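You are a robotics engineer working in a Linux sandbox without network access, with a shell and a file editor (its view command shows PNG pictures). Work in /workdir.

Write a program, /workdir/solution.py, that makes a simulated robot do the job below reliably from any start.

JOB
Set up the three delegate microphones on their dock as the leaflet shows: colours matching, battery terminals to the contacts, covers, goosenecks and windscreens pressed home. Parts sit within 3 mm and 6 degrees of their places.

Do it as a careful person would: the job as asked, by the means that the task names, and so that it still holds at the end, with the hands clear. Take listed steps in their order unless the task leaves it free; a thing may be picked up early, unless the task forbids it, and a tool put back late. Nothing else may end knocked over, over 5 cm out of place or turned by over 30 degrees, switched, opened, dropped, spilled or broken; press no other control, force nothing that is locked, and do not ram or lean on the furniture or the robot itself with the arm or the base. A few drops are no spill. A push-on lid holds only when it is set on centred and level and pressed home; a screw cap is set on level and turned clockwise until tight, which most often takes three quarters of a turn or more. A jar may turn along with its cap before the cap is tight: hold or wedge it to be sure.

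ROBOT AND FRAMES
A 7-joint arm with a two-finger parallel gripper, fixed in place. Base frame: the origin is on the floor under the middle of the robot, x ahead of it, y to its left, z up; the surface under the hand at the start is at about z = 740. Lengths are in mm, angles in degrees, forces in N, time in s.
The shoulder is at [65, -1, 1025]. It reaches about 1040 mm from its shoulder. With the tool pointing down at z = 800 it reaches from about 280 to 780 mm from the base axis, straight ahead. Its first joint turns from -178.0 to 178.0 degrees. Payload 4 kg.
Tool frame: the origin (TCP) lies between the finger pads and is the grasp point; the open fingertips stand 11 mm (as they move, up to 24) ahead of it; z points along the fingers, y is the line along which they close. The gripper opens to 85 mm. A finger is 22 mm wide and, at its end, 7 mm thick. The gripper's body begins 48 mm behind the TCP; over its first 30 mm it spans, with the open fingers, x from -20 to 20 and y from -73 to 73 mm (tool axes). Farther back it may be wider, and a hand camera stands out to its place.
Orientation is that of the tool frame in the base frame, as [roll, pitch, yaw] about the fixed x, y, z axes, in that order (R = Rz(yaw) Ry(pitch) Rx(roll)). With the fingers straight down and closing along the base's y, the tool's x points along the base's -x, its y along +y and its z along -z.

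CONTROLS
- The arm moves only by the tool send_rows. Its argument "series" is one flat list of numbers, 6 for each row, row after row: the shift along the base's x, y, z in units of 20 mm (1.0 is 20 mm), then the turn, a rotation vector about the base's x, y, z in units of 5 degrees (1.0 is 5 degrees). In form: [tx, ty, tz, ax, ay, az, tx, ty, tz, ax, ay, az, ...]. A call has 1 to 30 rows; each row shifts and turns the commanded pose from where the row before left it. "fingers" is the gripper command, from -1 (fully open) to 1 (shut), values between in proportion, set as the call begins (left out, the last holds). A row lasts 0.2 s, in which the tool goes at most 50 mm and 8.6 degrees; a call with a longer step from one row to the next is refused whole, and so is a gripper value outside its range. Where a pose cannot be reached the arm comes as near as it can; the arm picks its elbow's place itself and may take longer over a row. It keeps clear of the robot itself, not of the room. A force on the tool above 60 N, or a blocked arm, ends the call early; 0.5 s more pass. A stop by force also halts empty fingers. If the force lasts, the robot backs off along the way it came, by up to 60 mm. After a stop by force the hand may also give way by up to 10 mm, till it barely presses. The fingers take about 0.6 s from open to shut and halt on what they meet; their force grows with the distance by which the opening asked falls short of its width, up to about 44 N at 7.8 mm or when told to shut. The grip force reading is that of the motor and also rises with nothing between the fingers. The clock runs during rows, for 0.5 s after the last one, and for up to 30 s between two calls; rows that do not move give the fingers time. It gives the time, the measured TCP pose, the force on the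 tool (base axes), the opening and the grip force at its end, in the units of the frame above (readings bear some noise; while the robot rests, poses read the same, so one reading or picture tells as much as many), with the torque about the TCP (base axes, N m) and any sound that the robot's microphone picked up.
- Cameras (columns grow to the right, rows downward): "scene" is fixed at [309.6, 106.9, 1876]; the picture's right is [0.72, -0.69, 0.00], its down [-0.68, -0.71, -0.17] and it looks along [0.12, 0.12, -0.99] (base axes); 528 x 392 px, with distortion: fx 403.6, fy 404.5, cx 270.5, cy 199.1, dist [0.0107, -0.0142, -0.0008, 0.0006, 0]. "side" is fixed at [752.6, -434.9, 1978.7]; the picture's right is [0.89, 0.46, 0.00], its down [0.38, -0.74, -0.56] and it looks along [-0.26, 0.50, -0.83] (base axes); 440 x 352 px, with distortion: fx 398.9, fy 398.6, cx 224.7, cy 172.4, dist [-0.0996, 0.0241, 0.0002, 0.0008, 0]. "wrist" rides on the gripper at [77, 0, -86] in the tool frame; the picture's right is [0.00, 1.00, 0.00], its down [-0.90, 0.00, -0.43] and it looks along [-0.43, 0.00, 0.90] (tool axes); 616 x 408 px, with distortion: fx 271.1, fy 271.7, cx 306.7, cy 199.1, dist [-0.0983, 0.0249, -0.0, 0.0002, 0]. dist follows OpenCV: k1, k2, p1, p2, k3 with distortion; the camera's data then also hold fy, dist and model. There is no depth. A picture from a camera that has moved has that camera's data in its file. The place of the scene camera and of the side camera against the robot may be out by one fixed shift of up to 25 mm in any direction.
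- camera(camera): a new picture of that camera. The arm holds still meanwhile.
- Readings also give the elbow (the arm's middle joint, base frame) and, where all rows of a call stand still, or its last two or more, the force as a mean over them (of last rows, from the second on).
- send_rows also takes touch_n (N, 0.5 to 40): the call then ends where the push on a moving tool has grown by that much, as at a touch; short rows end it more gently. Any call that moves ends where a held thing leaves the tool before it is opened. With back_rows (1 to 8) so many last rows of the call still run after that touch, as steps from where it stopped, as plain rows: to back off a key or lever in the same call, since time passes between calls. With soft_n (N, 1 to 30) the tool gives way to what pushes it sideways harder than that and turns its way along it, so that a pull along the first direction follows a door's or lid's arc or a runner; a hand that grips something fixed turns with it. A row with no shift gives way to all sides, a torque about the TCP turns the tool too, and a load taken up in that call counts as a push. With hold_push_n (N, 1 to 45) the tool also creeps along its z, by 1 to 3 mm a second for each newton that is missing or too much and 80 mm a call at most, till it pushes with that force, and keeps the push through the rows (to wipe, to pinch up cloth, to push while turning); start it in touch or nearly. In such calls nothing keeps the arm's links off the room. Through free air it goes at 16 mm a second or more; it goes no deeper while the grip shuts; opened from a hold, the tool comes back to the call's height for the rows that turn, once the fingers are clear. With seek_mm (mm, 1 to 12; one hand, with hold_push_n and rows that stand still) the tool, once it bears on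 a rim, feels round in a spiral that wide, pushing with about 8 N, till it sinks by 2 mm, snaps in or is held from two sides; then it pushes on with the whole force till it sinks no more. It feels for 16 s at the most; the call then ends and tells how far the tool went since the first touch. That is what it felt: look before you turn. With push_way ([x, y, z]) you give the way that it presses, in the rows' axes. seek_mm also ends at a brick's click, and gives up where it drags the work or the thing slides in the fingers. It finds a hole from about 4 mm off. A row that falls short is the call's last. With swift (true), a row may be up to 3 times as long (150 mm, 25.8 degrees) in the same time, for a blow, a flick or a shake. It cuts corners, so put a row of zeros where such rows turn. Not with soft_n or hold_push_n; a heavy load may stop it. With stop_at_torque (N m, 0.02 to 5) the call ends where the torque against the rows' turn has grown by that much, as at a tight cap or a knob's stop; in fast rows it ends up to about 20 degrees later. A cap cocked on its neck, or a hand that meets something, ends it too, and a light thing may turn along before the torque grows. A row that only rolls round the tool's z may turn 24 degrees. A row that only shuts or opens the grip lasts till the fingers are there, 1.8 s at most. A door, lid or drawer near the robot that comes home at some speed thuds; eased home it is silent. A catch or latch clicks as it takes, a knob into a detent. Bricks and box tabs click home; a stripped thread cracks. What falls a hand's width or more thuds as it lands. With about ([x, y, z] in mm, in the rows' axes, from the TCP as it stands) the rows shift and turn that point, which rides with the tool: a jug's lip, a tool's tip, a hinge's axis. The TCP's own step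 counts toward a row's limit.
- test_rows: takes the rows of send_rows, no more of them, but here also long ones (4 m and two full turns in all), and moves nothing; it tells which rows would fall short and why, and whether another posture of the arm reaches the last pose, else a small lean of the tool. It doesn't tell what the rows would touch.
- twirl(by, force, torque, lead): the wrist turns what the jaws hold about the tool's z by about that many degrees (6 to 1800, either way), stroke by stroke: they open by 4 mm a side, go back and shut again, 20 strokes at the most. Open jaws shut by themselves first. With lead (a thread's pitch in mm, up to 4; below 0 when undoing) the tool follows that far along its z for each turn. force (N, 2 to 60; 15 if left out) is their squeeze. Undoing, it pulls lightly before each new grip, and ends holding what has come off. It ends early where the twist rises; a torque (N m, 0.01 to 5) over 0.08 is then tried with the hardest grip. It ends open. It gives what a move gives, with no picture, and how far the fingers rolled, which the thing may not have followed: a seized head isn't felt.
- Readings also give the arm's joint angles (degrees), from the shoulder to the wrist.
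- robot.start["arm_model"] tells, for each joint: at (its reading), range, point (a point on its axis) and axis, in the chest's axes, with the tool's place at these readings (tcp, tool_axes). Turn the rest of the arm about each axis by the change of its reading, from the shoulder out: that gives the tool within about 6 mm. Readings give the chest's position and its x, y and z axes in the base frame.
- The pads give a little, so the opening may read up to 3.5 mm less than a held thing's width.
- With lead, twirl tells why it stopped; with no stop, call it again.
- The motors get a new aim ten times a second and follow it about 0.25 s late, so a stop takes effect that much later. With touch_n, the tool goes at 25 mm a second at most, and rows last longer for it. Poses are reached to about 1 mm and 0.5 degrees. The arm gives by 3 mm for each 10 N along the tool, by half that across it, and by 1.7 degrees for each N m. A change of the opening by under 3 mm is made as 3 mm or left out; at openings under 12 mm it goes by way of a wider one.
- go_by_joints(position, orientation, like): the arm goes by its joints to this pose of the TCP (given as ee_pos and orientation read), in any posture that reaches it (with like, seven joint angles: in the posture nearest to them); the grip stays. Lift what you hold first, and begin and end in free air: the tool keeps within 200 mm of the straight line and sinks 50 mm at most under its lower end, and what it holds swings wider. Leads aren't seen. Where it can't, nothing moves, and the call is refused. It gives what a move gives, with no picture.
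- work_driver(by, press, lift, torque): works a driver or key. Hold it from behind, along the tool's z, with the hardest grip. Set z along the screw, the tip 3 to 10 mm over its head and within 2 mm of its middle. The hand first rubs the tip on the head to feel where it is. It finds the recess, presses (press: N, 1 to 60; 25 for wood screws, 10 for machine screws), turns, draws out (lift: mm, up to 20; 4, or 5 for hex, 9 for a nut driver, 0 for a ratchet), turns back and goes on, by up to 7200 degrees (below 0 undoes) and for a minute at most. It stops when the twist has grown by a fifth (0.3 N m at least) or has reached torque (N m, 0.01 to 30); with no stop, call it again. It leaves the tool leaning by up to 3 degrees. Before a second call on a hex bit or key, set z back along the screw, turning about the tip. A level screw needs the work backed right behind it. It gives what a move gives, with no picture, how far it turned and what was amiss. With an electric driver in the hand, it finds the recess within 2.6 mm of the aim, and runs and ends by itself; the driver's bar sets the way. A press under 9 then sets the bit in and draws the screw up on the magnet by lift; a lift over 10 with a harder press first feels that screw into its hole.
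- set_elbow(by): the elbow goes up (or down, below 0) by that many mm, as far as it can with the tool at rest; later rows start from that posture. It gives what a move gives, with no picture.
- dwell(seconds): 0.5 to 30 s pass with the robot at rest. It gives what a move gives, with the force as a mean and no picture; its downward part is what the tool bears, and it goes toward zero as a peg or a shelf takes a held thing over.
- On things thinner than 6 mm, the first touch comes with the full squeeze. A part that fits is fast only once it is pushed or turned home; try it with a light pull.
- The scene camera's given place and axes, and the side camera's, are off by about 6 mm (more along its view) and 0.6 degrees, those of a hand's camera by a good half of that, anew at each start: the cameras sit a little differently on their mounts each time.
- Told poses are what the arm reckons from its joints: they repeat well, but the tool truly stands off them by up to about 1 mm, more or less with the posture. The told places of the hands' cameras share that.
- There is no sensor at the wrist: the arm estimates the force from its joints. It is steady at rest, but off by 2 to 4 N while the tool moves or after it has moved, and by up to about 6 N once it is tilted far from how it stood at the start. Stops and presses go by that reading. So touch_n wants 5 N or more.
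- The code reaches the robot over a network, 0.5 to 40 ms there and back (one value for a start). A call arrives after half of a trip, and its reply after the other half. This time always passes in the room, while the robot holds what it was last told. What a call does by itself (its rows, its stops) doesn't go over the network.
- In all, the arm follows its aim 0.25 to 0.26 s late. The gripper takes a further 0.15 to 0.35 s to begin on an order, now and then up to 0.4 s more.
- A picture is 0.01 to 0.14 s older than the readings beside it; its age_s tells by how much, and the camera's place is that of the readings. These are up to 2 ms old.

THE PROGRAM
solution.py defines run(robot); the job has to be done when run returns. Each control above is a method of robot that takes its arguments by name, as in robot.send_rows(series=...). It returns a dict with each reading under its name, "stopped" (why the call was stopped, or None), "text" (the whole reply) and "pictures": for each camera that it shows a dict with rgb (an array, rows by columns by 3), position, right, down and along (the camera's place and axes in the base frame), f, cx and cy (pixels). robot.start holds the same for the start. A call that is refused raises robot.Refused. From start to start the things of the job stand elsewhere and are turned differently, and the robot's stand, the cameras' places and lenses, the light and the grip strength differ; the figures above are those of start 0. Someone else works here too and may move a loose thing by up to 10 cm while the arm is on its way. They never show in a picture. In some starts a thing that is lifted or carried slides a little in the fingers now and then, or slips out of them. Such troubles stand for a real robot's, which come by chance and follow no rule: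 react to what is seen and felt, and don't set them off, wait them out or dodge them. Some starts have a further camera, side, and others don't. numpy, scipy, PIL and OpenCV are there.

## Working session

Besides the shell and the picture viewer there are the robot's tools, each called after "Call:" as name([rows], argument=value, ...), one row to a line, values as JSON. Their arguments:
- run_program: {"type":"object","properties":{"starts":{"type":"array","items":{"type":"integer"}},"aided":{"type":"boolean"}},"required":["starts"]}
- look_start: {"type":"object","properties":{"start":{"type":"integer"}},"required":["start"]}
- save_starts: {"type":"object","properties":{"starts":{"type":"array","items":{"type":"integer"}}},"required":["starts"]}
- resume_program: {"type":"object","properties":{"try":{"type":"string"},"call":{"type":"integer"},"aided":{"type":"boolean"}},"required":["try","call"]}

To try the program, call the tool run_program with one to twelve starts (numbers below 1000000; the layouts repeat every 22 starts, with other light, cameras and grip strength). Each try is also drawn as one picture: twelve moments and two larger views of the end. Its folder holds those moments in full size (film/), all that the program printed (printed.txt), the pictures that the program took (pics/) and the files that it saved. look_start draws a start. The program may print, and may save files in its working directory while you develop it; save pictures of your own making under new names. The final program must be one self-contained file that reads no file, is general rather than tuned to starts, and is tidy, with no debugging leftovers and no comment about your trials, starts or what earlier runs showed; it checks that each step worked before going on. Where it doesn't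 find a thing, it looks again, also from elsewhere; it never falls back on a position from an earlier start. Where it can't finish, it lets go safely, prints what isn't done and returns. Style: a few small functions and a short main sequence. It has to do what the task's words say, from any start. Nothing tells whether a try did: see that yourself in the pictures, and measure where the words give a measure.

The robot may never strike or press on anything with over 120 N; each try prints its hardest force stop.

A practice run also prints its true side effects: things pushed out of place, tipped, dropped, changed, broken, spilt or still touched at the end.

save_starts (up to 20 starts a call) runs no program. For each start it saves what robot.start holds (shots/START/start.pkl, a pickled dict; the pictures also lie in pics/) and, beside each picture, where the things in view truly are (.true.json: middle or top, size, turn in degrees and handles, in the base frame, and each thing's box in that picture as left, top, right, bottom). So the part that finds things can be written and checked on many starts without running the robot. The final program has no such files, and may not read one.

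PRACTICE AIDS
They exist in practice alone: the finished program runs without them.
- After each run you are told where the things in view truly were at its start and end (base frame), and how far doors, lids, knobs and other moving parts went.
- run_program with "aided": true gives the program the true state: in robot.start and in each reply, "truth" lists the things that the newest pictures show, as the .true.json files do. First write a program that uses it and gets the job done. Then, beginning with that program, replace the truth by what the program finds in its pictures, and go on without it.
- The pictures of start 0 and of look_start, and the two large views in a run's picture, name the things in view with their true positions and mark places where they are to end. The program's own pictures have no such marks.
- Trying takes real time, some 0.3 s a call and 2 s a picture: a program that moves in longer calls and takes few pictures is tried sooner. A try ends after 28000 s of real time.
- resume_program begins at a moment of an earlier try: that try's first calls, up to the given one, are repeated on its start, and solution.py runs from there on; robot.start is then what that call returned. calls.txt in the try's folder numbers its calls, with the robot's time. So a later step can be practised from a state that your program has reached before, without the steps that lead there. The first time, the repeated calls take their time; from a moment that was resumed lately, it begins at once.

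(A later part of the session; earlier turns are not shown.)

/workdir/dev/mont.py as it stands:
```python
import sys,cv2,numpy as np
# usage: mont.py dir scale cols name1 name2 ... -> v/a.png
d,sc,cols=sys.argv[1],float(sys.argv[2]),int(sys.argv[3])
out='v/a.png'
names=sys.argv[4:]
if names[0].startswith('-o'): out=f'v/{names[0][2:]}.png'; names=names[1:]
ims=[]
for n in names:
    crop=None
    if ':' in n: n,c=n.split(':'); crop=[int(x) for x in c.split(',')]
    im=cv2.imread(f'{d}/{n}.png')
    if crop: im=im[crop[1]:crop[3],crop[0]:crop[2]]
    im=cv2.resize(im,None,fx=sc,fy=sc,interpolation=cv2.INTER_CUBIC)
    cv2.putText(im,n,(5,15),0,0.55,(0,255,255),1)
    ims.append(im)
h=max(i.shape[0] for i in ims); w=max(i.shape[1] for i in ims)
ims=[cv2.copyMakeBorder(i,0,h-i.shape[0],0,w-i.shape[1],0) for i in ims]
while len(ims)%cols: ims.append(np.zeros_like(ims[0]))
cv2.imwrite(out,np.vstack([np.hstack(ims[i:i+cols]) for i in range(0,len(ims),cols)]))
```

View /workdir/v/a.png

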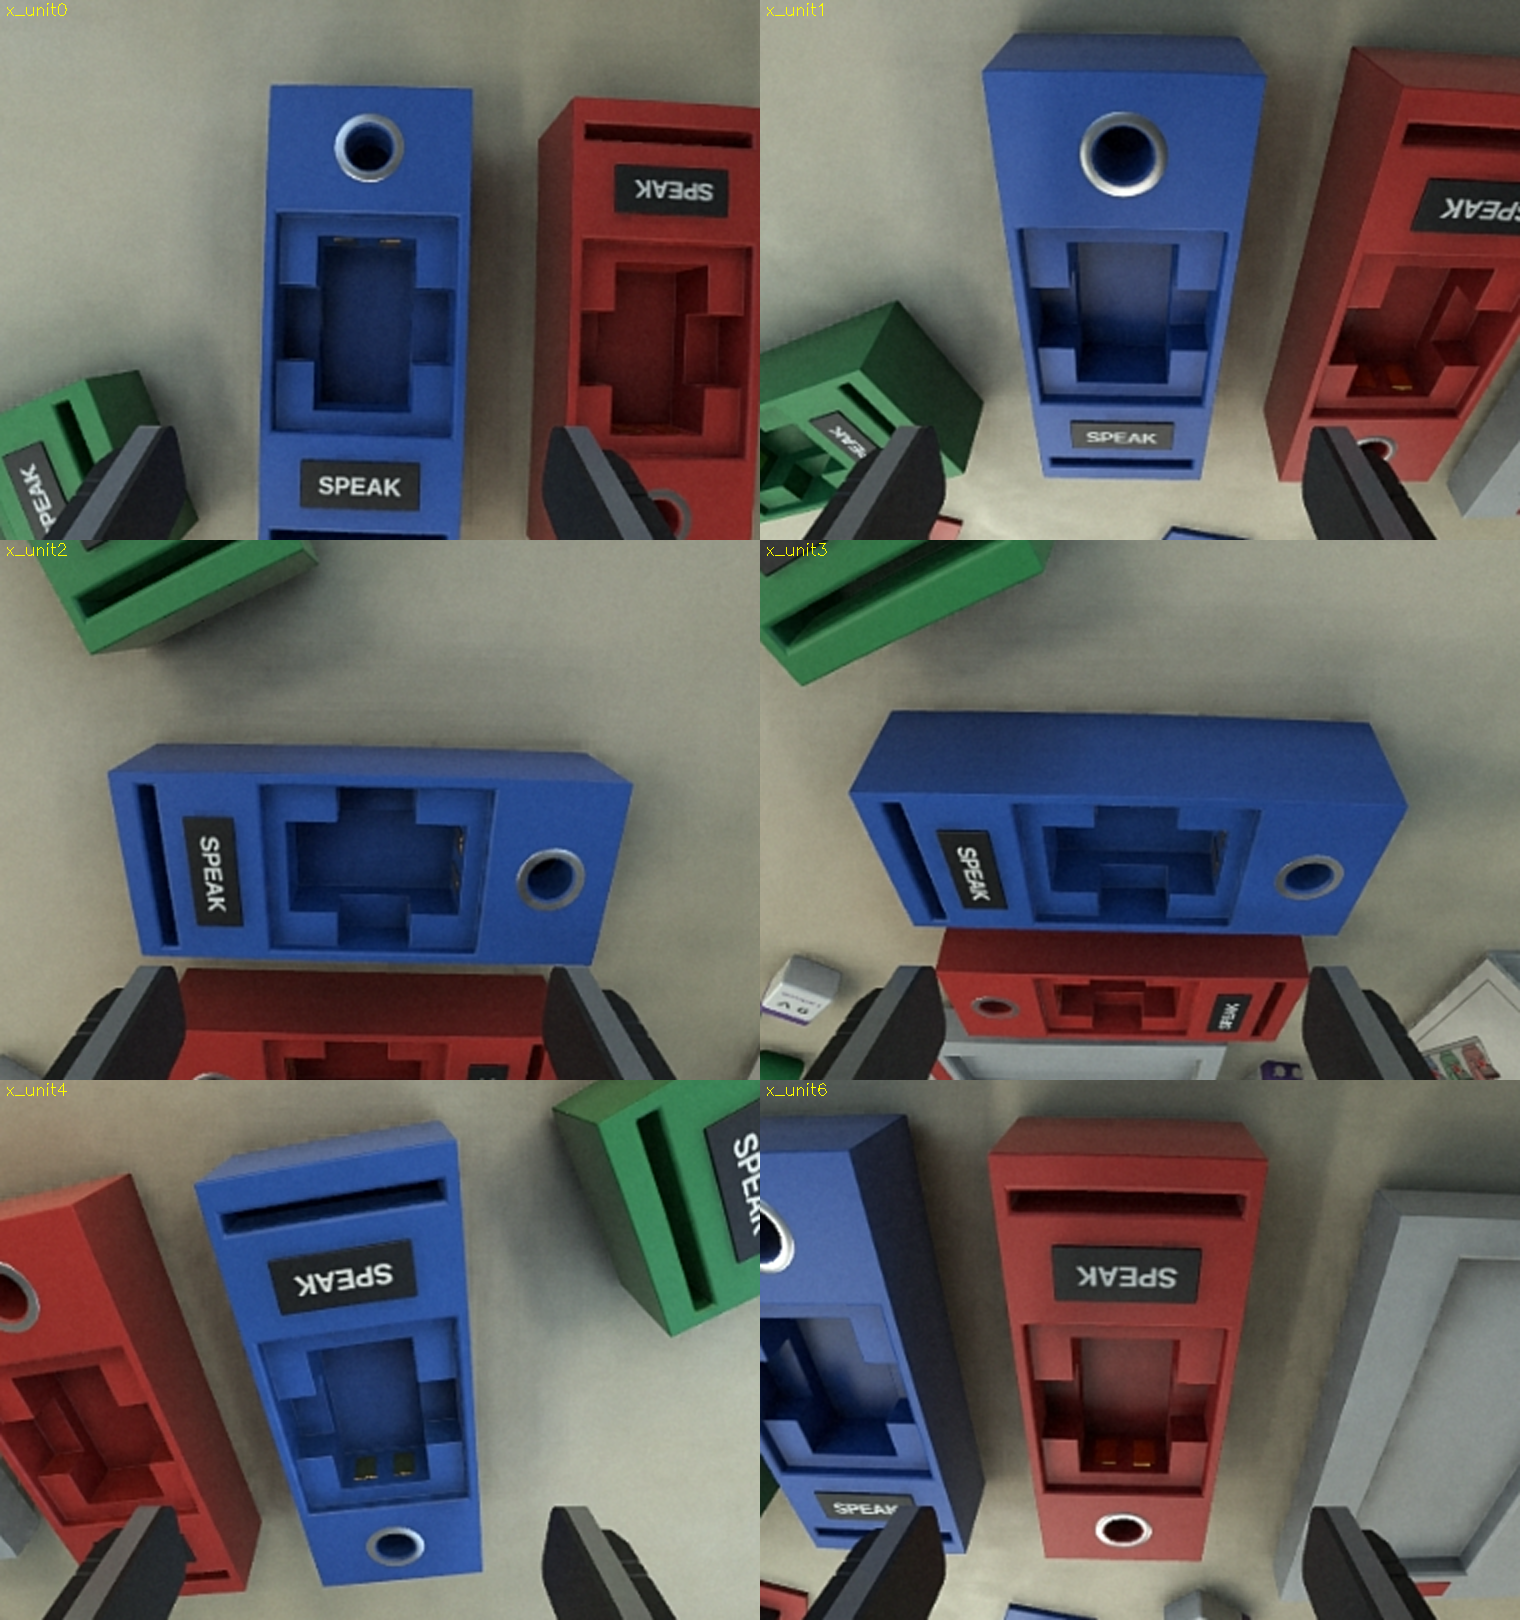

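View /workdir/v/b.png

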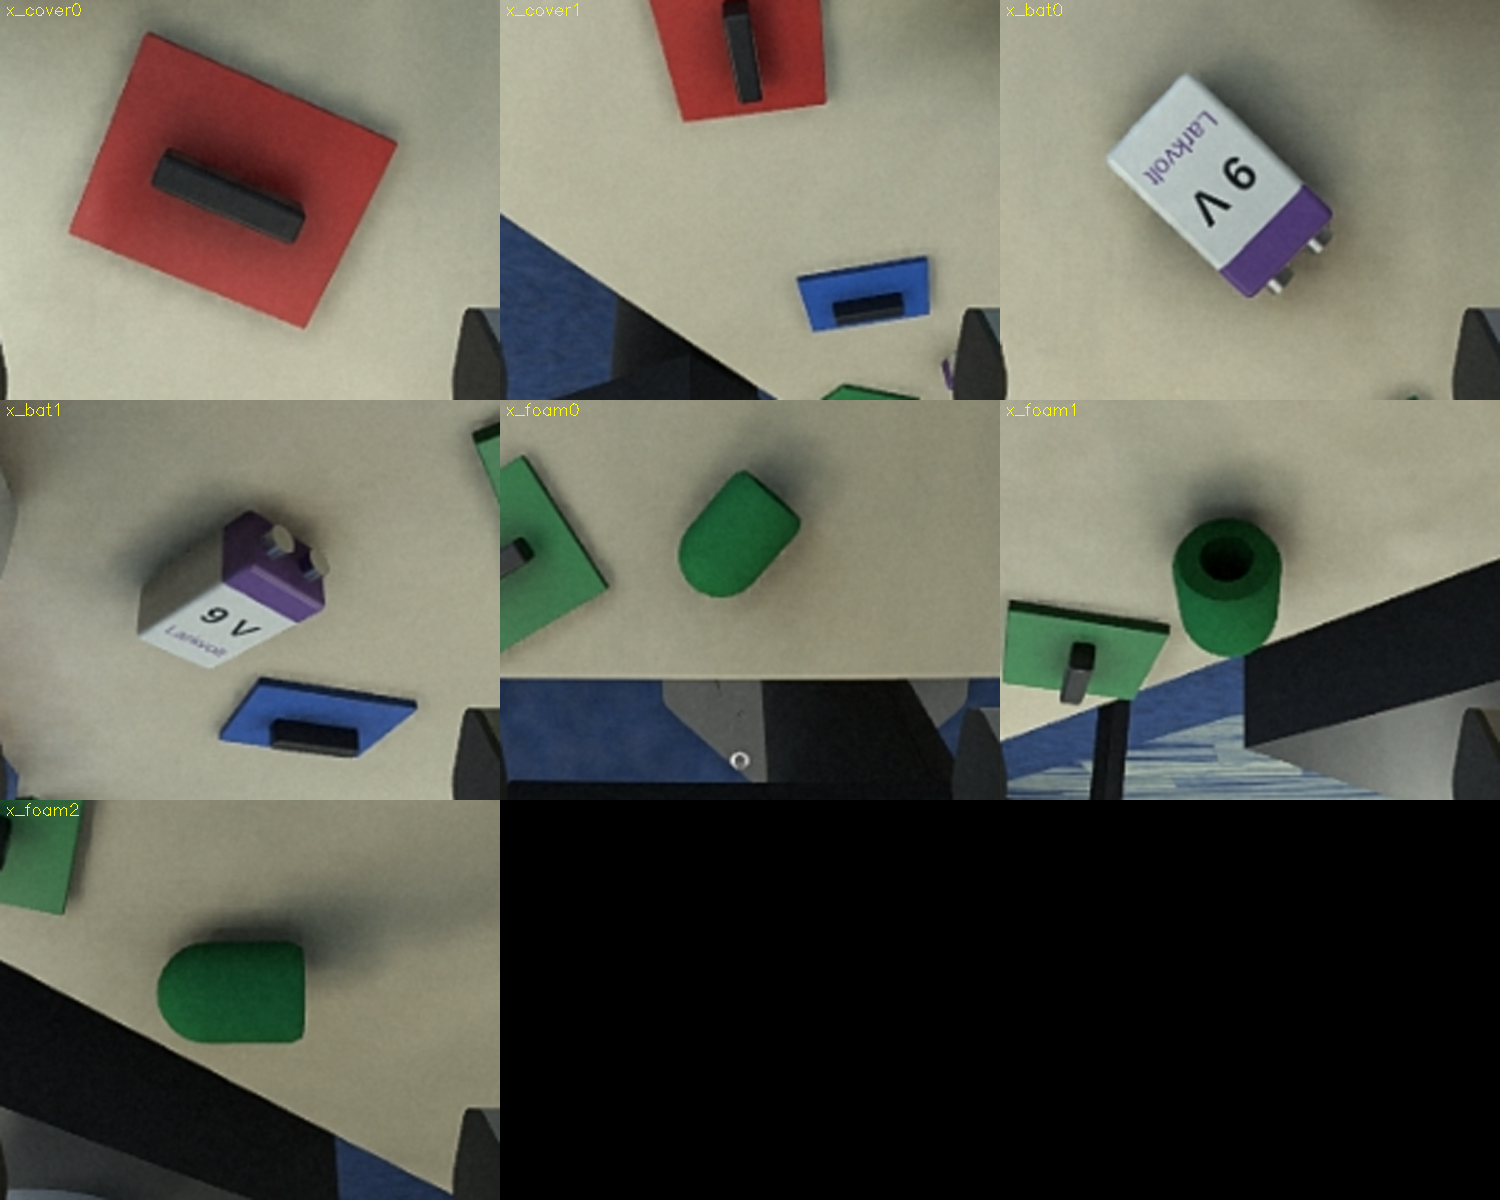

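View /workdir/v/c.png

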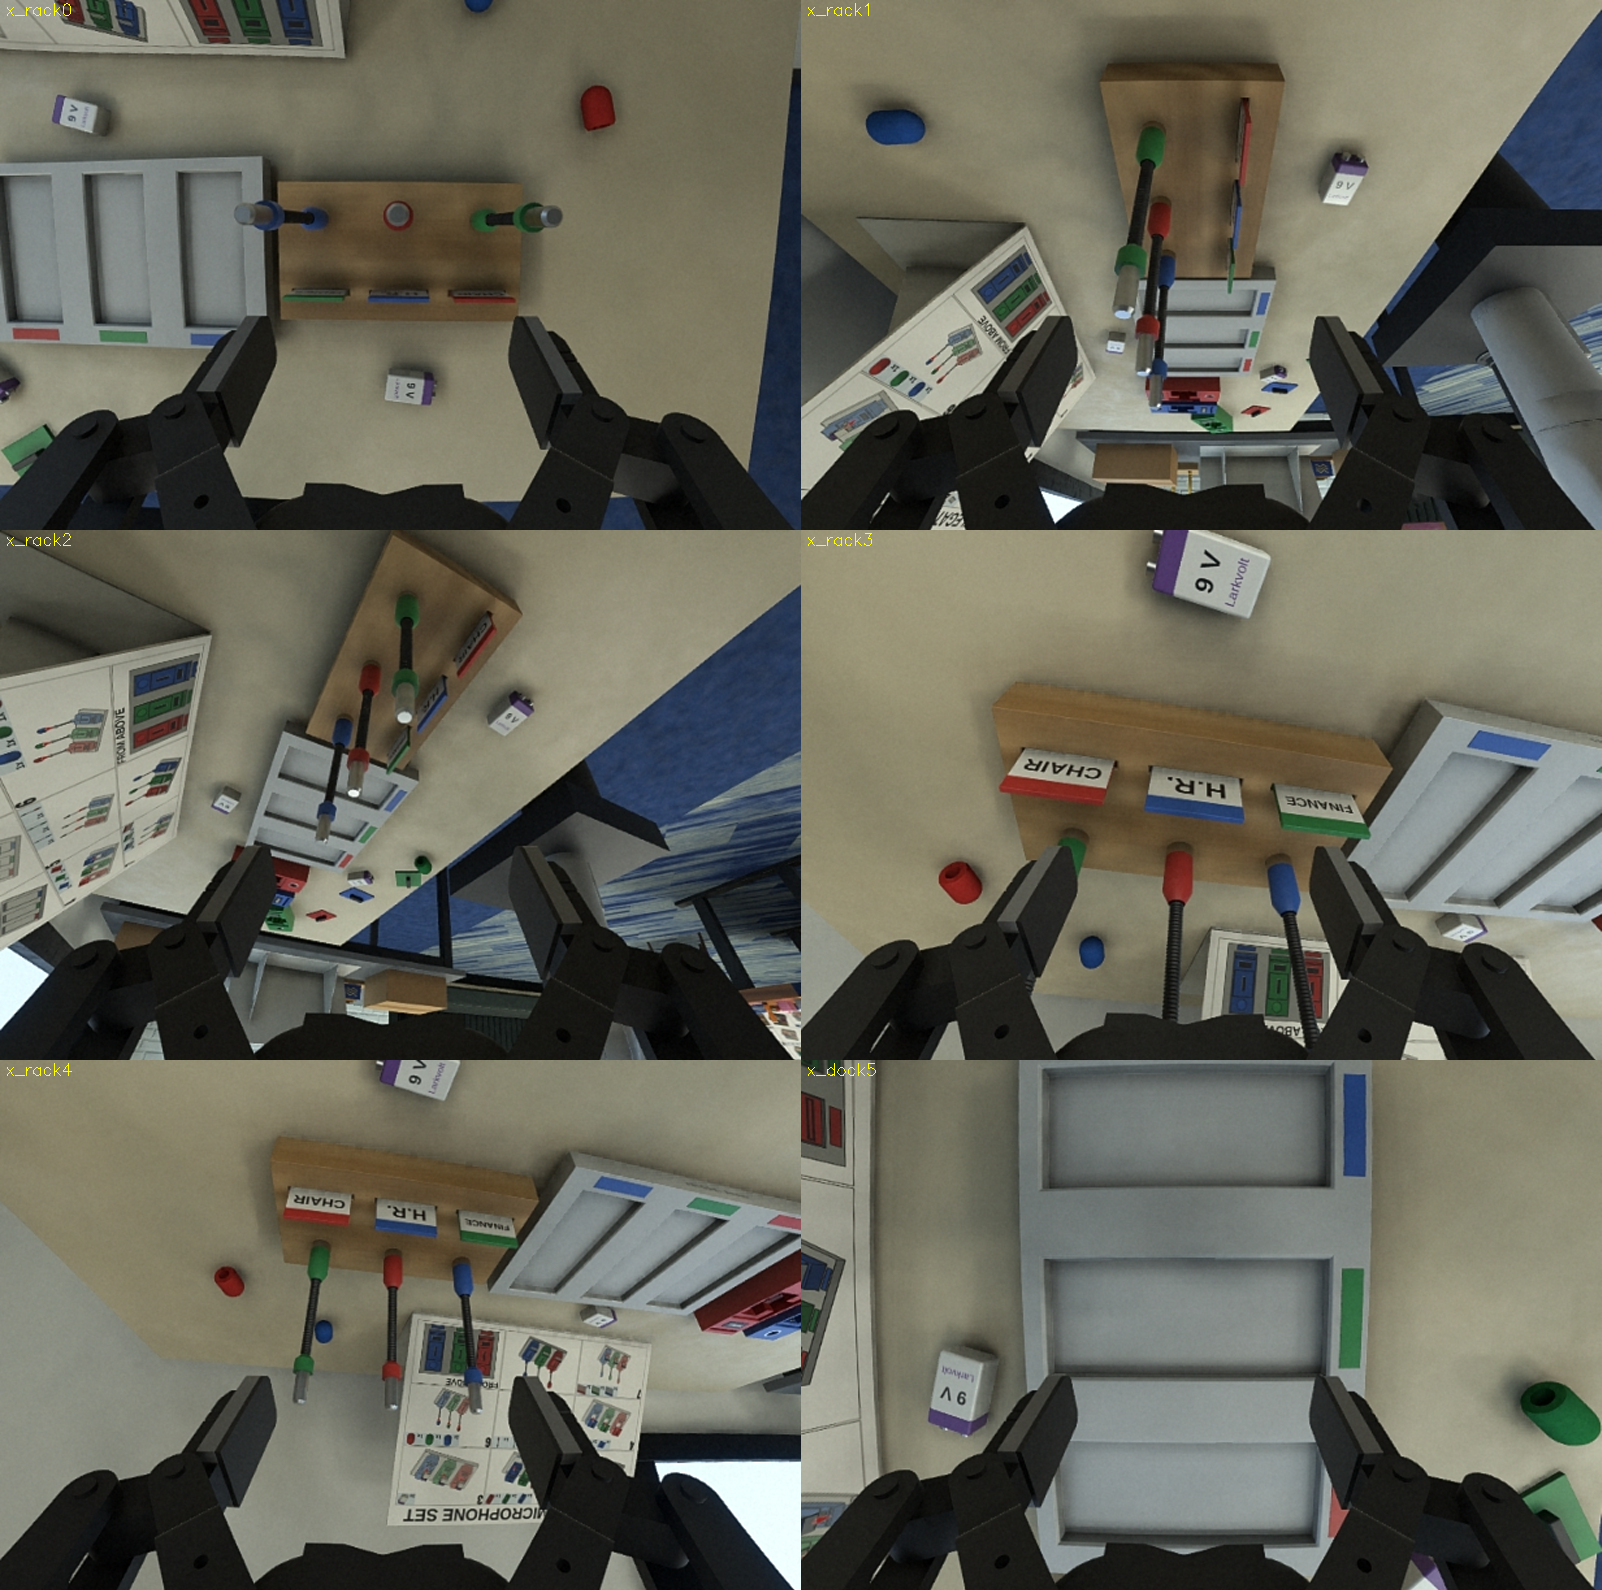

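```bash
cd /workdir; cat > dev/rect.py <<'E'
import sys,pickle,cv2,numpy as np
def proj(d,P):
    R=np.array([d['right'],d['down'],d['along']]); q=(P-d['position'])@R.T
    x,y=q[...,0]/q[...,2],q[...,1]/q[...,2]; k=d['dist']; r=x*x+y*y; s=1+k[0]*r+k[1]*r*r
    return np.stack([d['f']*(x*s+2*k[2]*x*y+k[3]*(r+2*x*x))+d['cx'],d['fy']*(y*s+k[2]*(r+2*y*y)+2*k[3]*x*y)+d['cy']],-1)
def rect(d,c,yaw,w,h,s,grid=10,ax=None):
    u,v=np.meshgrid((np.arange(int(w*s))+.5)/s-w/2,h/2-(np.arange(int(h*s))+.5)/s)
    a=np.radians(yaw); ex=np.array([np.cos(a),np.sin(a),0]); ey=np.array([-np.sin(a),np.cos(a),0]) if ax is None else np.array(ax)
    P=np.array(c)+u[...,None]*ex+v[...,None]*ey
    uv=proj(d,P).astype('f4'); im=cv2.remap(d['rgb'][...,::-1].copy(),uv[...,0],uv[...,1],cv2.INTER_CUBIC)
    im=(255*(im/255.)**0.7).astype('u1')
    for g in range(-int(w/2//grid),int(w/2//grid)+1):
        x=int((g*grid+w/2)*s); cv2.line(im,(x,0),(x,8),(0,255,255),1); cv2.putText(im,str(g*grid),(x-10,22),0,.35,(0,255,255),1)
        for k in range(-int(h/2//grid),int(h/2//grid)+1): cv2.circle(im,(x,int((h/2-k*grid)*s)),1,(0,255,255),-1)
    for g in range(-int(h/2//grid),int(h/2//grid)+1):
        y=int((h/2-g*grid)*s); cv2.line(im,(0,y),(8,y),(0,255,255),1); cv2.putText(im,str(g*grid),(10,y+4),0,.35,(0,255,255),1)
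    return im
L=lambda n,r='005_start2':pickle.load(open(f'/workdir/runs/{r}/x_{n}.pkl','rb'))
if __name__=='__main__':
    cv2.imwrite('v/a.png',np.hstack([rect(L('unit0'),[542,351,776],-91,80,160,6),rect(L('unit2'),[542,351,776],-91,80,160,6),rect(L('unit5'),[539,264,776],89,80,160,6)]))
    cv2.imwrite('v/b.png',np.vstack([rect(L('dock2'),[505,51,763],-90,310,195,4),rect(L('rack0'),[505,-214,770],-90,310,150,4)]))
E
python3 dev/rect.py
```

```text
(no output)
```

View /workdir/v/a.png

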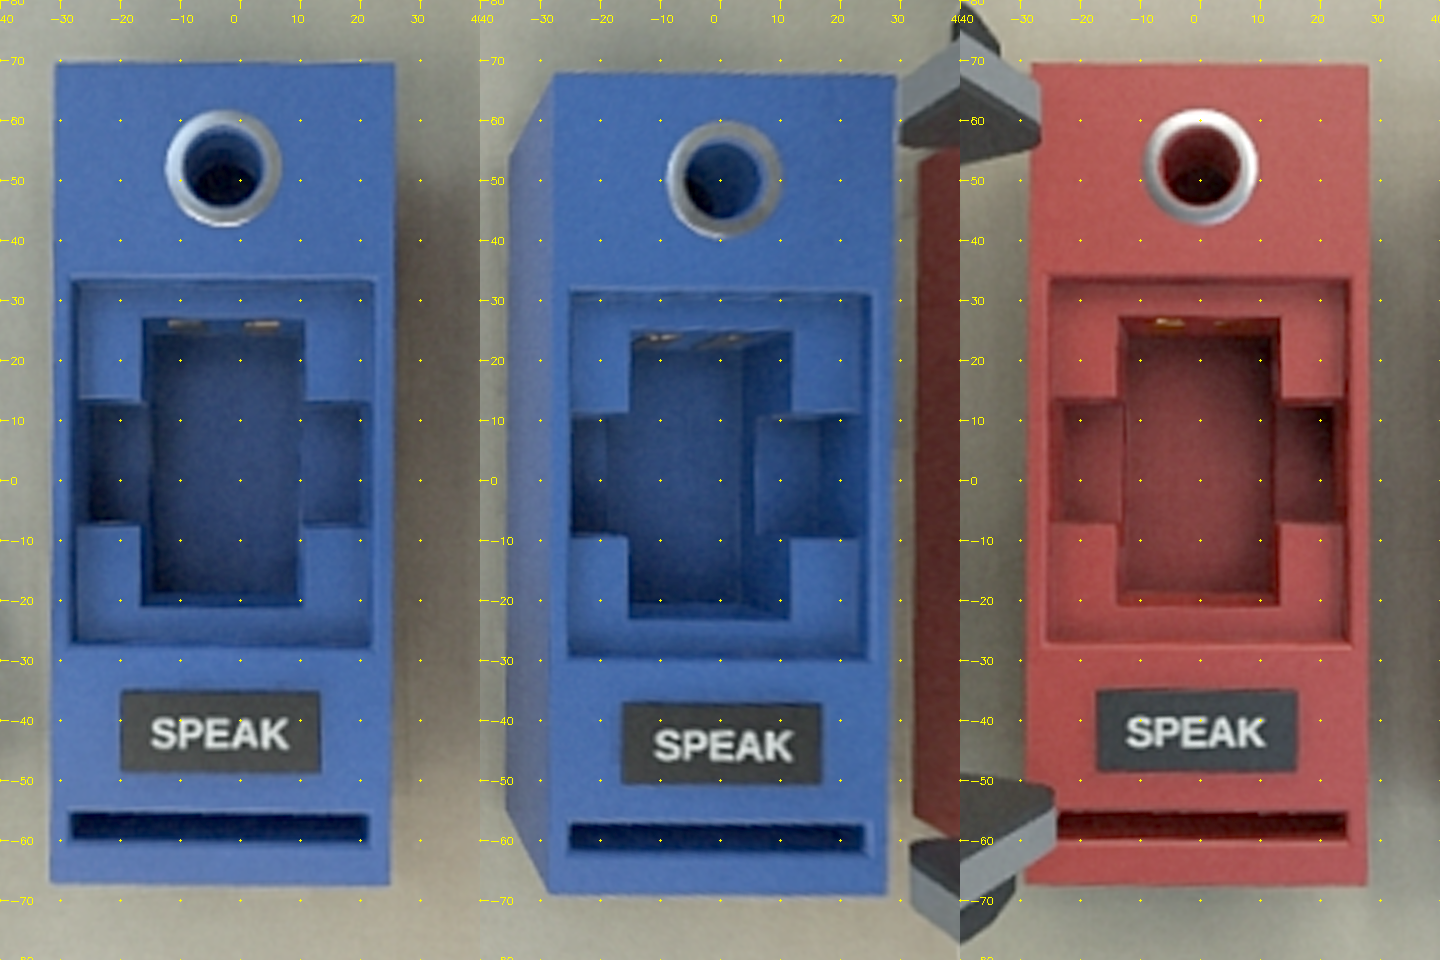

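View /workdir/v/b.png

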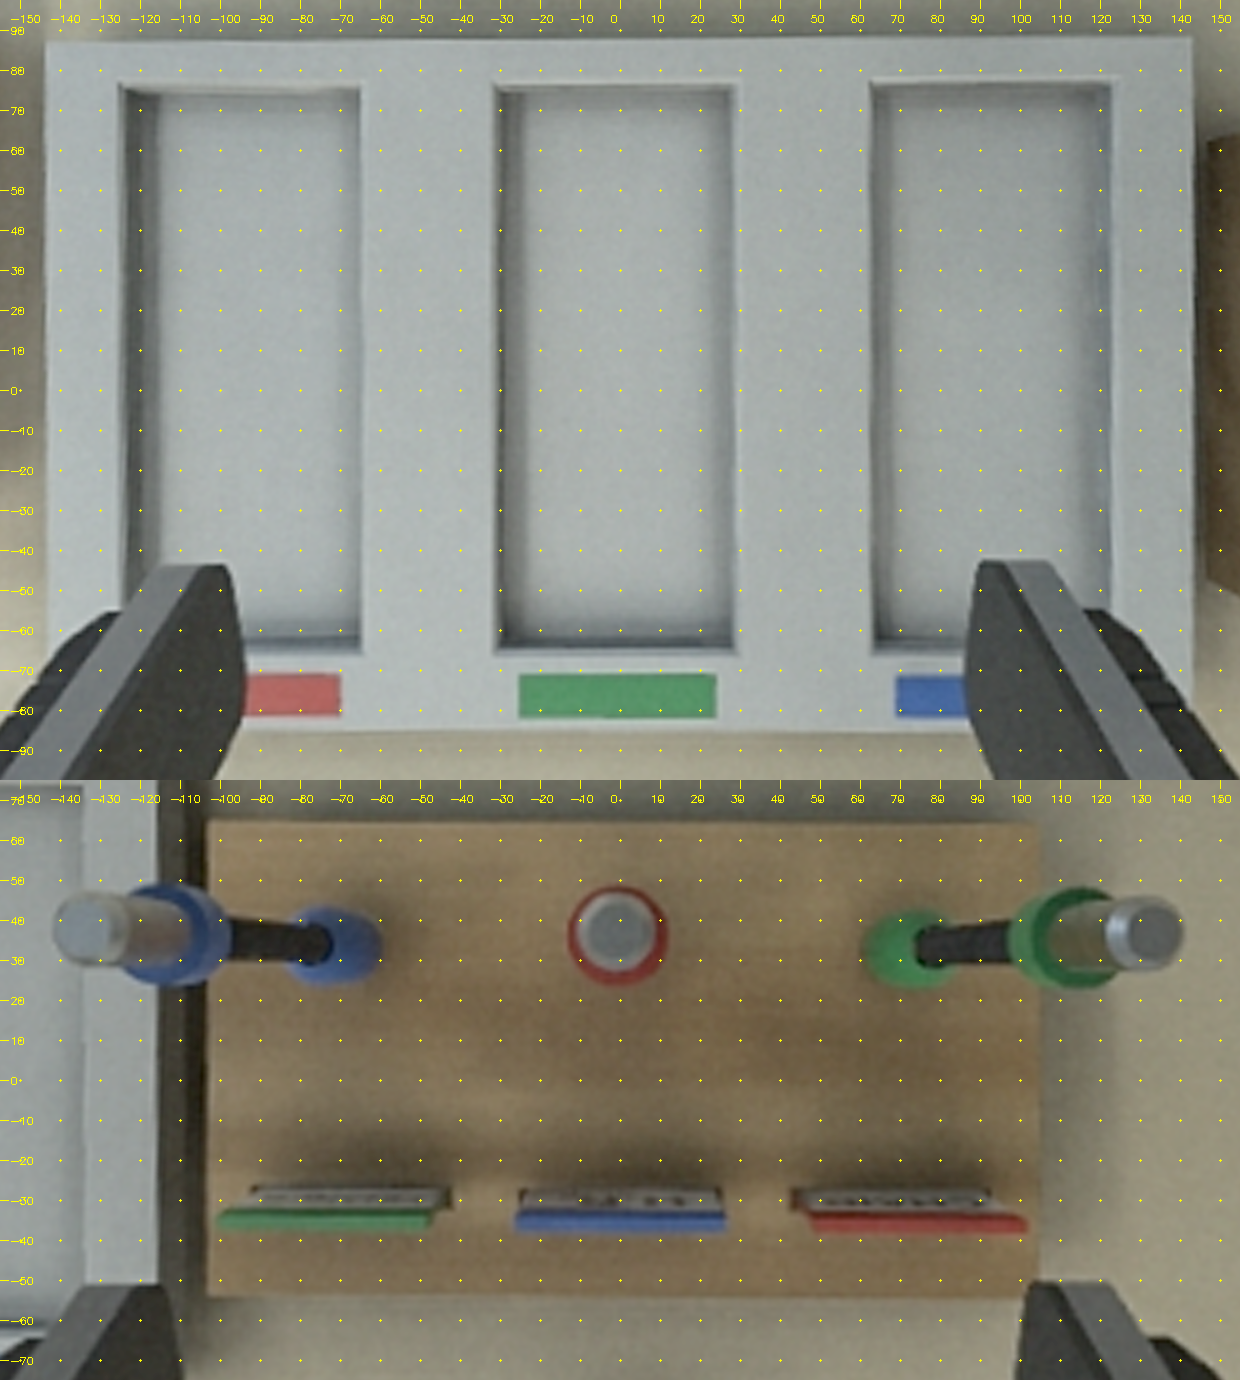

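```bash
cd /workdir; cat > dev/meas.py <<'E'
import sys,pickle,cv2,numpy as np
from scipy.spatial.transform import Rotation as Rot
from scipy.optimize import least_squares
def T6(v):
    T=np.eye(4); T[:3,3]=v[:3]; T[:3,:3]=Rot.from_rotvec(v[3:6],degrees=True).as_matrix(); return T
def Tp(x,y,z,yaw): return T6([x,y,z,0,0,yaw])
def ap(T,P): return P@T[:3,:3].T+T[:3,3]
class View:
    def __init__(s,d):
        s.d=d; s.img=d['rgb'].astype('f4'); T=np.eye(4)
        u,_,vt=np.linalg.svd(np.array([d['right'],d['down'],d['along']]).T); T[:3,:3]=u@vt; T[:3,3]=d['position']; s.told=T
        g=cv2.GaussianBlur(d['rgb'],(0,0),1.5).max(2)
        m=np.zeros(g.shape,'u1'); cv2.fillPoly(m,[np.array([[0,315],[140,285],[165,245],[188,236],[216,236],[220,300],[200,365],[410,365],[385,300],[388,236],[420,236],[445,245],[470,285],[616,310],[616,408],[0,408]])],1)
        s.mask=m
    def px(s,q):
        d=s.d; x,y=q[...,0]/q[...,2],q[...,1]/q[...,2]; k=d['dist']; r=x*x+y*y; g=1+k[0]*r+k[1]*r*r
        return np.stack([d['f']*(x*g+2*k[2]*x*y+k[3]*(r+2*x*x))+d['cx'],d['fy']*(y*g+k[2]*(r+2*y*y)+2*k[3]*x*y)+d['cy']],-1)
def seg(a,b,n): 
    a,b=np.array(a,float),np.array(b,float); t=(np.arange(n)+1)/(n+1); return np.hstack([a+t[:,None]*(b-a),np.tile((b-a)/np.linalg.norm(b-a),(n,1))])
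def rect(cx,cy,z,w,h,nx,ny):
    x0,x1,y0,y1=cx-w/2,cx+w/2,cy-h/2,cy+h/2
    return np.vstack([seg([x0,y0,z],[x1,y0,z],nx),seg([x0,y1,z],[x1,y1,z],nx),seg([x0,y0,z],[x0,y1,z],ny),seg([x1,y0,z],[x1,y1,z],ny)])
def circ(cx,cy,z,r,n):
    a=np.arange(n)*2*np.pi/n; return np.c_[cx+r*np.cos(a),cy+r*np.sin(a),0*a+z,-np.sin(a),np.cos(a),0*a]
def edges(v,uv,n,r):
    t=np.arange(-r-1,r+1.01,.25); tan=n[:,::-1]*[1,-1]; prof=0
    for o in(-1,0,1):
        m=(uv[:,None]+t[None,:,None]*n[:,None]+o*tan[:,None]).astype('f4'); prof=prof+cv2.remap(v.img,m[...,0],m[...,1],cv2.INTER_CUBIC)/3
    g=np.linalg.norm(prof[:,6:]-prof[:,:-6],axis=2); t=t[3:-3]
    pk=(g[:,1:-1]>=g[:,2:])&(g[:,1:-1]>=g[:,:-2])
    i=np.argmax(g[:,1:-1]*pk*np.exp(-.5*(t[1:-1]/r)**2*2),1)+1; k=np.arange(len(i))
    a,b,c=g[k,i-1],g[k,i],g[k,i+1]; off=t[i]+.25*np.clip(.5*(a-c)/(a-2*b+c-1e-9),-1,1)
    return off,b*pk.any(1)
def bundle(obs,P,free,rs=(8,6,4,3,2,2,1.5,1.5),prior={},draw=None):
    "obs: list of (view, fn(P,view)->(T_obj, E, vis(campos)))"
    def unpack(x): Q=dict(P); Q.update(zip(free,x)); return Q
    def cam(Q,v): return v.told@T6([Q[f'h{i}'] for i in range(6)])@T6([Q.get(f'{v.name}_{i}',0) for i in range(6)])
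    def pts(Q,v,fn):
        C=cam(Q,v); T,E=fn(Q,C[:3,3]); M=np.linalg.inv(C)@T; return ap(M,E[:,:3]),ap(M,E[:,:3]+E[:,3:6]*.1),E
    x=np.array([P[k] for k in free],float); x0=x.copy(); sg=np.array([prior.get(k,30) for k in free])
    for r in rs:
        Q=unpack(x); ms=[]
        for v,fn in obs:
            q,q2,E=pts(Q,v,fn); uv=v.px(q); t=v.px(q2)-uv; t/=np.linalg.norm(t,axis=1)[:,None]; n=t[:,::-1]*[1,-1]
            ok=(q[:,2]>20)&(uv[:,0]>5)&(uv[:,0]<610)&(uv[:,1]>5)&(uv[:,1]<402)&(np.abs(q[:,0]/q[:,2])<1.5)
            if E.shape[1]>6: ok&=E[:,6]>0
            ii=np.clip(uv,0,[615,407]).astype(int); ok&=v.mask[ii[:,1],ii[:,0]]==0
            off,g=edges(v,uv,n,r); ok&=g>7
            ms.append((ok,(uv+off[:,None]*n)[ok],n[ok],np.minimum(1,g[ok]/30)))
        def res(x):
            Q=unpack(x); return np.concatenate([w*np.sum((v.px(pts(Q,v,fn)[0][ok])-u)*n,1) for (v,fn),(ok,u,n,w) in zip(obs,ms)])
        for _ in range(3):
            r0=res(x); J=np.array([(res(x+np.eye(len(x))[i]*.01)-r0)/.01 for i in range(len(x))]).T
            W=1/(1+(r0/(r/5))**2)**2
            H=J.T@(J*W[:,None])+np.diag(1/sg**2); x=x-np.linalg.solve(H,J.T@(W*r0)+(x-x0)/sg**2)
    Q=unpack(x); print('n',len(r0),'med',np.median(np.abs(r0)))
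    if draw:
        for (v,fn),(ok,u,n,w) in zip(obs,ms):
            if not hasattr(v,'dr'): v.dr=cv2.resize(v.d['rgb'][...,::-1],None,fx=4,fy=4,interpolation=cv2.INTER_CUBIC)
            for p in v.px(pts(Q,v,fn)[0][ok]): cv2.circle(v.dr,tuple(int(a) for a in np.round((p+.5)*4-.5)),1,(0,255,255),-1)
            cv2.imwrite(f'v/fit_{v.name}.png',v.dr)
    return Q
def load(n,r='005_start2'):
    v=View(pickle.load(open(f'/workdir/runs/{r}/x_{n}.pkl','rb'))); v.name=n; return v
def flag(E,ok): return np.c_[E,np.broadcast_to(ok,len(E))]
def box_edges(cx,cy,z0,z1,w,h,c,n=8,top=True):
    "visible edges of a box seen from c (object frame)"
    x0,x1,y0,y1=cx-w/2,cx+w/2,cy-h/2,cy+h/2; m=8
    f={'x0':c[0]<x0-m,'x1':c[0]>x1+m,'y0':c[1]<y0-m,'y1':c[1]>y1+m}
    o=[flag(rect(cx,cy,z1,w,h,n,n),top)]
    o+=[flag(seg([x0,y0,z0],[x0,y1,z0],n),f['x0']),flag(seg([x1,y0,z0],[x1,y1,z0],n),f['x1']),flag(seg([x0,y0,z0],[x1,y0,z0],n),f['y0']),flag(seg([x0,y1,z0],[x1,y1,z0],n),f['y1'])]
    for x,a in((x0,'x0'),(x1,'x1')):
        for y,b in((y0,'y0'),(y1,'y1')): o.append(flag(seg([x,y,z0],[x,y,z1],3),f[a]|f[b]))
    return np.vstack(o)
E
cat > dev/m1.py <<'E'
import sys; sys.path.insert(0,'dev')
from meas import *
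P={f'h{i}':0 for i in range(6)}
P.update(dx=505,dy=51,dyaw=-90,dz=763,dw=290,dh=175,pitch=95,bw=61,bh=143,by=5,bz=0,lw=50,lh=11,ly=-78,lz=0,
  ux=542,uy=351,uyaw=-91,uz=776,uw=58,uh=140,sy=52,sr=9.7,sz=0,si=6.7,siz=0,cw=51,ch=62,cy=2,cz=0,ww=28,wh=50,wy=2,wz=-4,nw=22,kw=34,kh=14,ky=-44,kz=0,tw=50,th=4.5,ty=-60,tz=0,rx=539,ry=264,ryaw=89)
def dock(Q,c):
    T=Tp(Q['dx'],Q['dy'],Q['dz'],Q['dyaw'])
    E=[rect(0,0,0,Q['dw'],Q['dh'],30,20)]
    for k in(-1,0,1): E+=[rect(k*Q['pitch'],Q['ly'],Q['lz'],Q['lw'],Q['lh'],8,3),rect(k*Q['pitch'],Q['by'],Q['bz'],Q['bw'],Q['bh'],6,12)]
    return T,np.vstack(E)
def unit(p):
    def f(Q,c):
        T=Tp(Q[p+'x'],Q[p+'y'],Q['uz'],Q[p+'yaw']); w,h,y,z,n=Q['ww']/2,Q['wh']/2,Q['wy'],Q['wz'],Q['nw']/2
        E=[rect(0,0,0,Q['uw'],Q['uh'],12,25),circ(0,Q['sy'],Q['sz'],Q['sr'],20),circ(0,Q['sy'],Q['siz'],Q['si'],16),rect(0,Q['cy'],Q['cz'],Q['cw'],Q['ch'],10,10),
           rect(0,Q['ky'],Q['kz'],Q['kw'],Q['kh'],8,4),rect(0,Q['ty'],Q['tz'],Q['tw'],Q['th'],10,1)]
        for s in(-1,1):
            E+=[seg([-w,y+s*h,z],[w,y+s*h,z],6)]
            for t in(-1,1): E+=[seg([t*w,y+s*h,z],[t*w,y+s*n,z],4),seg([t*w,y+s*n,z],[t*23,y+s*n,z],3)]
        return T,np.vstack(E)
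    return f
V={n:load(n) for n in [f'dock{i}' for i in range(7)]+[f'unit{i}' for i in range(7)]}
obs=[(V[f'dock{i}'],dock) for i in range(7)]+[(V[f'unit{i}'],unit('u')) for i in range(5)]+[(V[f'unit{i}'],unit('r')) for i in (5,6)]
Q=bundle(obs,P,[f'h{i}' for i in range(6)]+'dx dy dyaw ux uy uyaw rx ry ryaw dz uz'.split(),rs=(8,8,6,4,3))
print({k:round(v,2) for k,v in Q.items()})
Q=bundle(obs,Q,list(Q),rs=(3,2,2,2,1.5))
print({k:round(float(v),2) for k,v in Q.items()})
pr={}
for n in V:
    for i in range(6): Q[f'{n}_{i}']=0; pr[f'{n}_{i}']=.1 if i<3 else .02
Q=bundle(obs,Q,list(Q),rs=(2,1.5,1.5),prior=pr,draw=True)
print({k:round(float(v),2) for k,v in Q.items() if '_' not in k})
for n in V: print(n,np.round([Q[f'{n}_{i}'] for i in range(6)],2))
pickle.dump(Q,open('dev/Q.pkl','wb'))
E
time python3 dev/m1.py
```

```text
n 3195 med 0.38127114127768325
{'h0': np.float64(3.64), 'h1': np.float64(-0.67), 'h2': np.float64(-3.17), 'h3': np.float64(-0.19), 'h4': np.float64(-0.43), 'h5': np.float64(-0.72), 'dx': np.float64(505.77), 'dy': np.float64(50.23), 'dyaw': np.float64(-89.22), 'dz': np.float64(763.13), 'dw': 290, 'dh': 175, 'pitch': 95, 'bw': 61, 'bh': 143, 'by': 5, 'bz': 0, 'lw': 50, 'lh': 11, 'ly': -78, 'lz': 0, 'ux': np.float64(543.3), 'uy': np.float64(351.08), 'uyaw': np.float64(-90.62), 'uz': np.float64(776.31), 'uw': 58, 'uh': 140, 'sy': 52, 'sr': 9.7, 'sz': 0, 'si': 6.7, 'siz': 0, 'cw': 51, 'ch': 62, 'cy': 2, 'cz': 0, 'ww': 28, 'wh': 50, 'wy': 2, 'wz': -4, 'nw': 22, 'kw': 34, 'kh': 14, 'ky': -44, 'kz': 0, 'tw': 50, 'th': 4.5, 'ty': -60, 'tz': 0, 'rx': np.float64(540.2), 'ry': np.float64(263.74), 'ryaw': np.float64(89.4)}
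n 3157 med 0.20477243609596613
{'h0': 3.25, 'h1': -0.26, 'h2': -1.81, 'h3': -0.04, 'h4': -0.36, 'h5': -0.64, 'dx': 506.07, 'dy': 50.2, 'dyaw': -89.32, 'dz': 762.18, 'dw': 290.09, 'dh': 174.57, 'pitch': 94.67, 'bw': 60.75, 'bh': 142.51, 'by': 4.5, 'bz': -0.66, 'lw': 50.15, 'lh': 11.15, 'ly': -78.26, 'lz': 0.64, 'ux': 543.14, 'uy': 350.85, 'uyaw': -90.77, 'uz': 776.19, 'uw': 57.42, 'uh': 138.55, 'sy': 51.65, 'sr': 9.69, 'sz': 0.05, 'si': 6.65, 'siz': -0.0, 'cw': 51.52, 'ch': 62.17, 'cy': 1.9, 'cz': -0.31, 'ww': 28.49, 'wh': 50.18, 'wy': 2.02, 'wz': -3.93, 'nw': 21.91, 'kw': 33.97, 'kh': 14.09, 'ky': -43.03, 'kz': 0.81, 'tw': 50.98, 'th': 4.81, 'ty': -59.39, 'tz': -0.02, 'rx': 540.18, 'ry': 263.83, 'ryaw': 89.34}
n 3150 med 0.17885907278032032
{'h0': 3.24, 'h1': -0.17, 'h2': -1.63, 'h3': -0.02, 'h4': -0.36, 'h5': -0.49, 'dx': 506.07, 'dy': 50.21, 'dyaw': -89.48, 'dz': 762.03, 'dw': 290.03, 'dh': 174.55, 'pitch': 94.66, 'bw': 60.74, 'bh': 142.52, 'by': 4.51, 'bz': -0.71, 'lw': 50.21, 'lh': 11.11, 'ly': -78.25, 'lz': 0.65, 'ux': 543.18, 'uy': 350.84, 'uyaw': -90.94, 'uz': 776.15, 'uw': 57.36, 'uh': 138.45, 'sy': 51.5, 'sr': 9.65, 'sz': 0.3, 'si': 6.57, 'siz': 0.04, 'cw': 51.49, 'ch': 62.11, 'cy': 1.86, 'cz': -0.23, 'ww': 28.44, 'wh': 50.08, 'wy': 1.96, 'wz': -3.86, 'nw': 21.89, 'kw': 33.96, 'kh': 14.02, 'ky': -43.0, 'kz': 0.91, 'tw': 50.87, 'th': 4.79, 'ty': -59.34, 'tz': 0.0, 'rx': 540.13, 'ry': 263.82, 'ryaw': 89.19}
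dock0 [-0.02 -0.03  0.01  0.01 -0.   -0.  ]
dock1 [ 0.03 -0.02  0.01  0.    0.   -0.  ]
dock2 [ 0.01  0.02 -0.   -0.    0.    0.  ]
dock3 [-0.01  0.01 -0.01 -0.   -0.   -0.  ]
dock4 [-0.01  0.02  0.01 -0.   -0.    0.  ]
dock5 [ 0.   -0.   -0.01  0.   -0.    0.  ]
dock6 [ 0.01  0.    0.   -0.    0.    0.  ]
unit0 [-0.   -0.04  0.02  0.   -0.    0.  ]
unit1 [-0.02 -0.01  0.    0.   -0.   -0.  ]
unit2 [ 0.03  0.05 -0.   -0.01  0.    0.  ]
unit3 [-0.03  0.   -0.    0.   -0.   -0.  ]
unit4 [ 0.02 -0.05 -0.    0.01  0.    0.  ]
unit5 [ 0.01  0.02 -0.01 -0.    0.    0.  ]
unit6 [-0.02  0.01 -0.01 -0.   -0.   -0.  ]
real	0m17.489s
user	0m19.723s
sys	0m0.364s
```

```bash
cd /workdir; cat >> dev/m1.py <<'E'
Q.update(uw=58,uh=140,dw=290,dh=175)
for k in pr: pr[k]=2 if int(k[-1])<3 else .5
Q=bundle(obs,Q,[k for k in Q if k not in('uw','uh','dw','dh')],rs=(3,2,1.5,1.5,1.5),prior=pr,draw=True)
print({k:round(float(v),2) for k,v in Q.items() if '_' not in k})
for n in V: print(n,np.round([Q[f'{n}_{i}'] for i in range(6)],2))
E
python3 dev/m1.py | tail -16; python3 dev/mont.py v 1 1 fit_unit2:650,450,1900,1000 fit_dock6:600,200,1850,1100
```

```text
n 3186 med 0.1258948303842553
{'h0': 4.05, 'h1': 0.11, 'h2': -3.53, 'h3': -0.05, 'h4': -0.59, 'h5': 0.08, 'dx': 505.6, 'dy': 50.66, 'dyaw': -90.06, 'dz': 763.4, 'dw': 290.0, 'dh': 175.0, 'pitch': 94.94, 'bw': 60.41, 'bh': 143.27, 'by': 4.5, 'bz': -1.2, 'lw': 50.04, 'lh': 11.13, 'ly': -78.46, 'lz': 0.62, 'ux': 542.99, 'uy': 351.01, 'uyaw': -91.52, 'uz': 776.46, 'uw': 58.0, 'uh': 140.0, 'sy': 52.03, 'sr': 9.8, 'sz': 0.27, 'si': 6.91, 'siz': 0.65, 'cw': 52.05, 'ch': 62.85, 'cy': 1.91, 'cz': -0.36, 'ww': 28.69, 'wh': 50.7, 'wy': 1.98, 'wz': -3.85, 'nw': 22.22, 'kw': 34.21, 'kh': 14.17, 'ky': -43.49, 'kz': 0.95, 'tw': 51.26, 'th': 4.84, 'ty': -60.03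, 'tz': -0.05, 'rx': 539.63, 'ry': 263.49, 'ryaw': 88.63}
dock0 [-0.07 -0.01 -0.22  0.23  0.06 -0.04]
dock1 [-0.1   0.12 -0.12  0.13 -0.07 -0.04]
dock2 [ 0.43  0.09  0.29 -0.06 -0.1   0.08]
dock3 [-0.36  0.12  0.15 -0.17  0.12 -0.01]
dock4 [-0.02  0.22 -0.02 -0.03  0.21  0.06]
dock5 [ 0.16  0.13 -0.02 -0.03  0.08  0.03]
dock6 [ 0.19 -0.16  0.11 -0.09  0.03  0.07]
unit0 [ 0.37 -0.22 -0.01 -0.01  0.06  0.09]
unit1 [-0.4  -0.32  0.18 -0.12  0.   -0.06]
unit2 [-0.01 -0.06 -0.1   0.04 -0.11 -0.05]
unit3 [-0.12  0.22 -0.03  0.14 -0.15 -0.12]
unit4 [-0.05 -0.14 -0.17  0.14  0.02 -0.01]
unit5 [ 0.01  0.02 -0.08 -0.01 -0.18  0.04]
unit6 [-0.02 -0.03  0.04 -0.16  0.02 -0.03]
```

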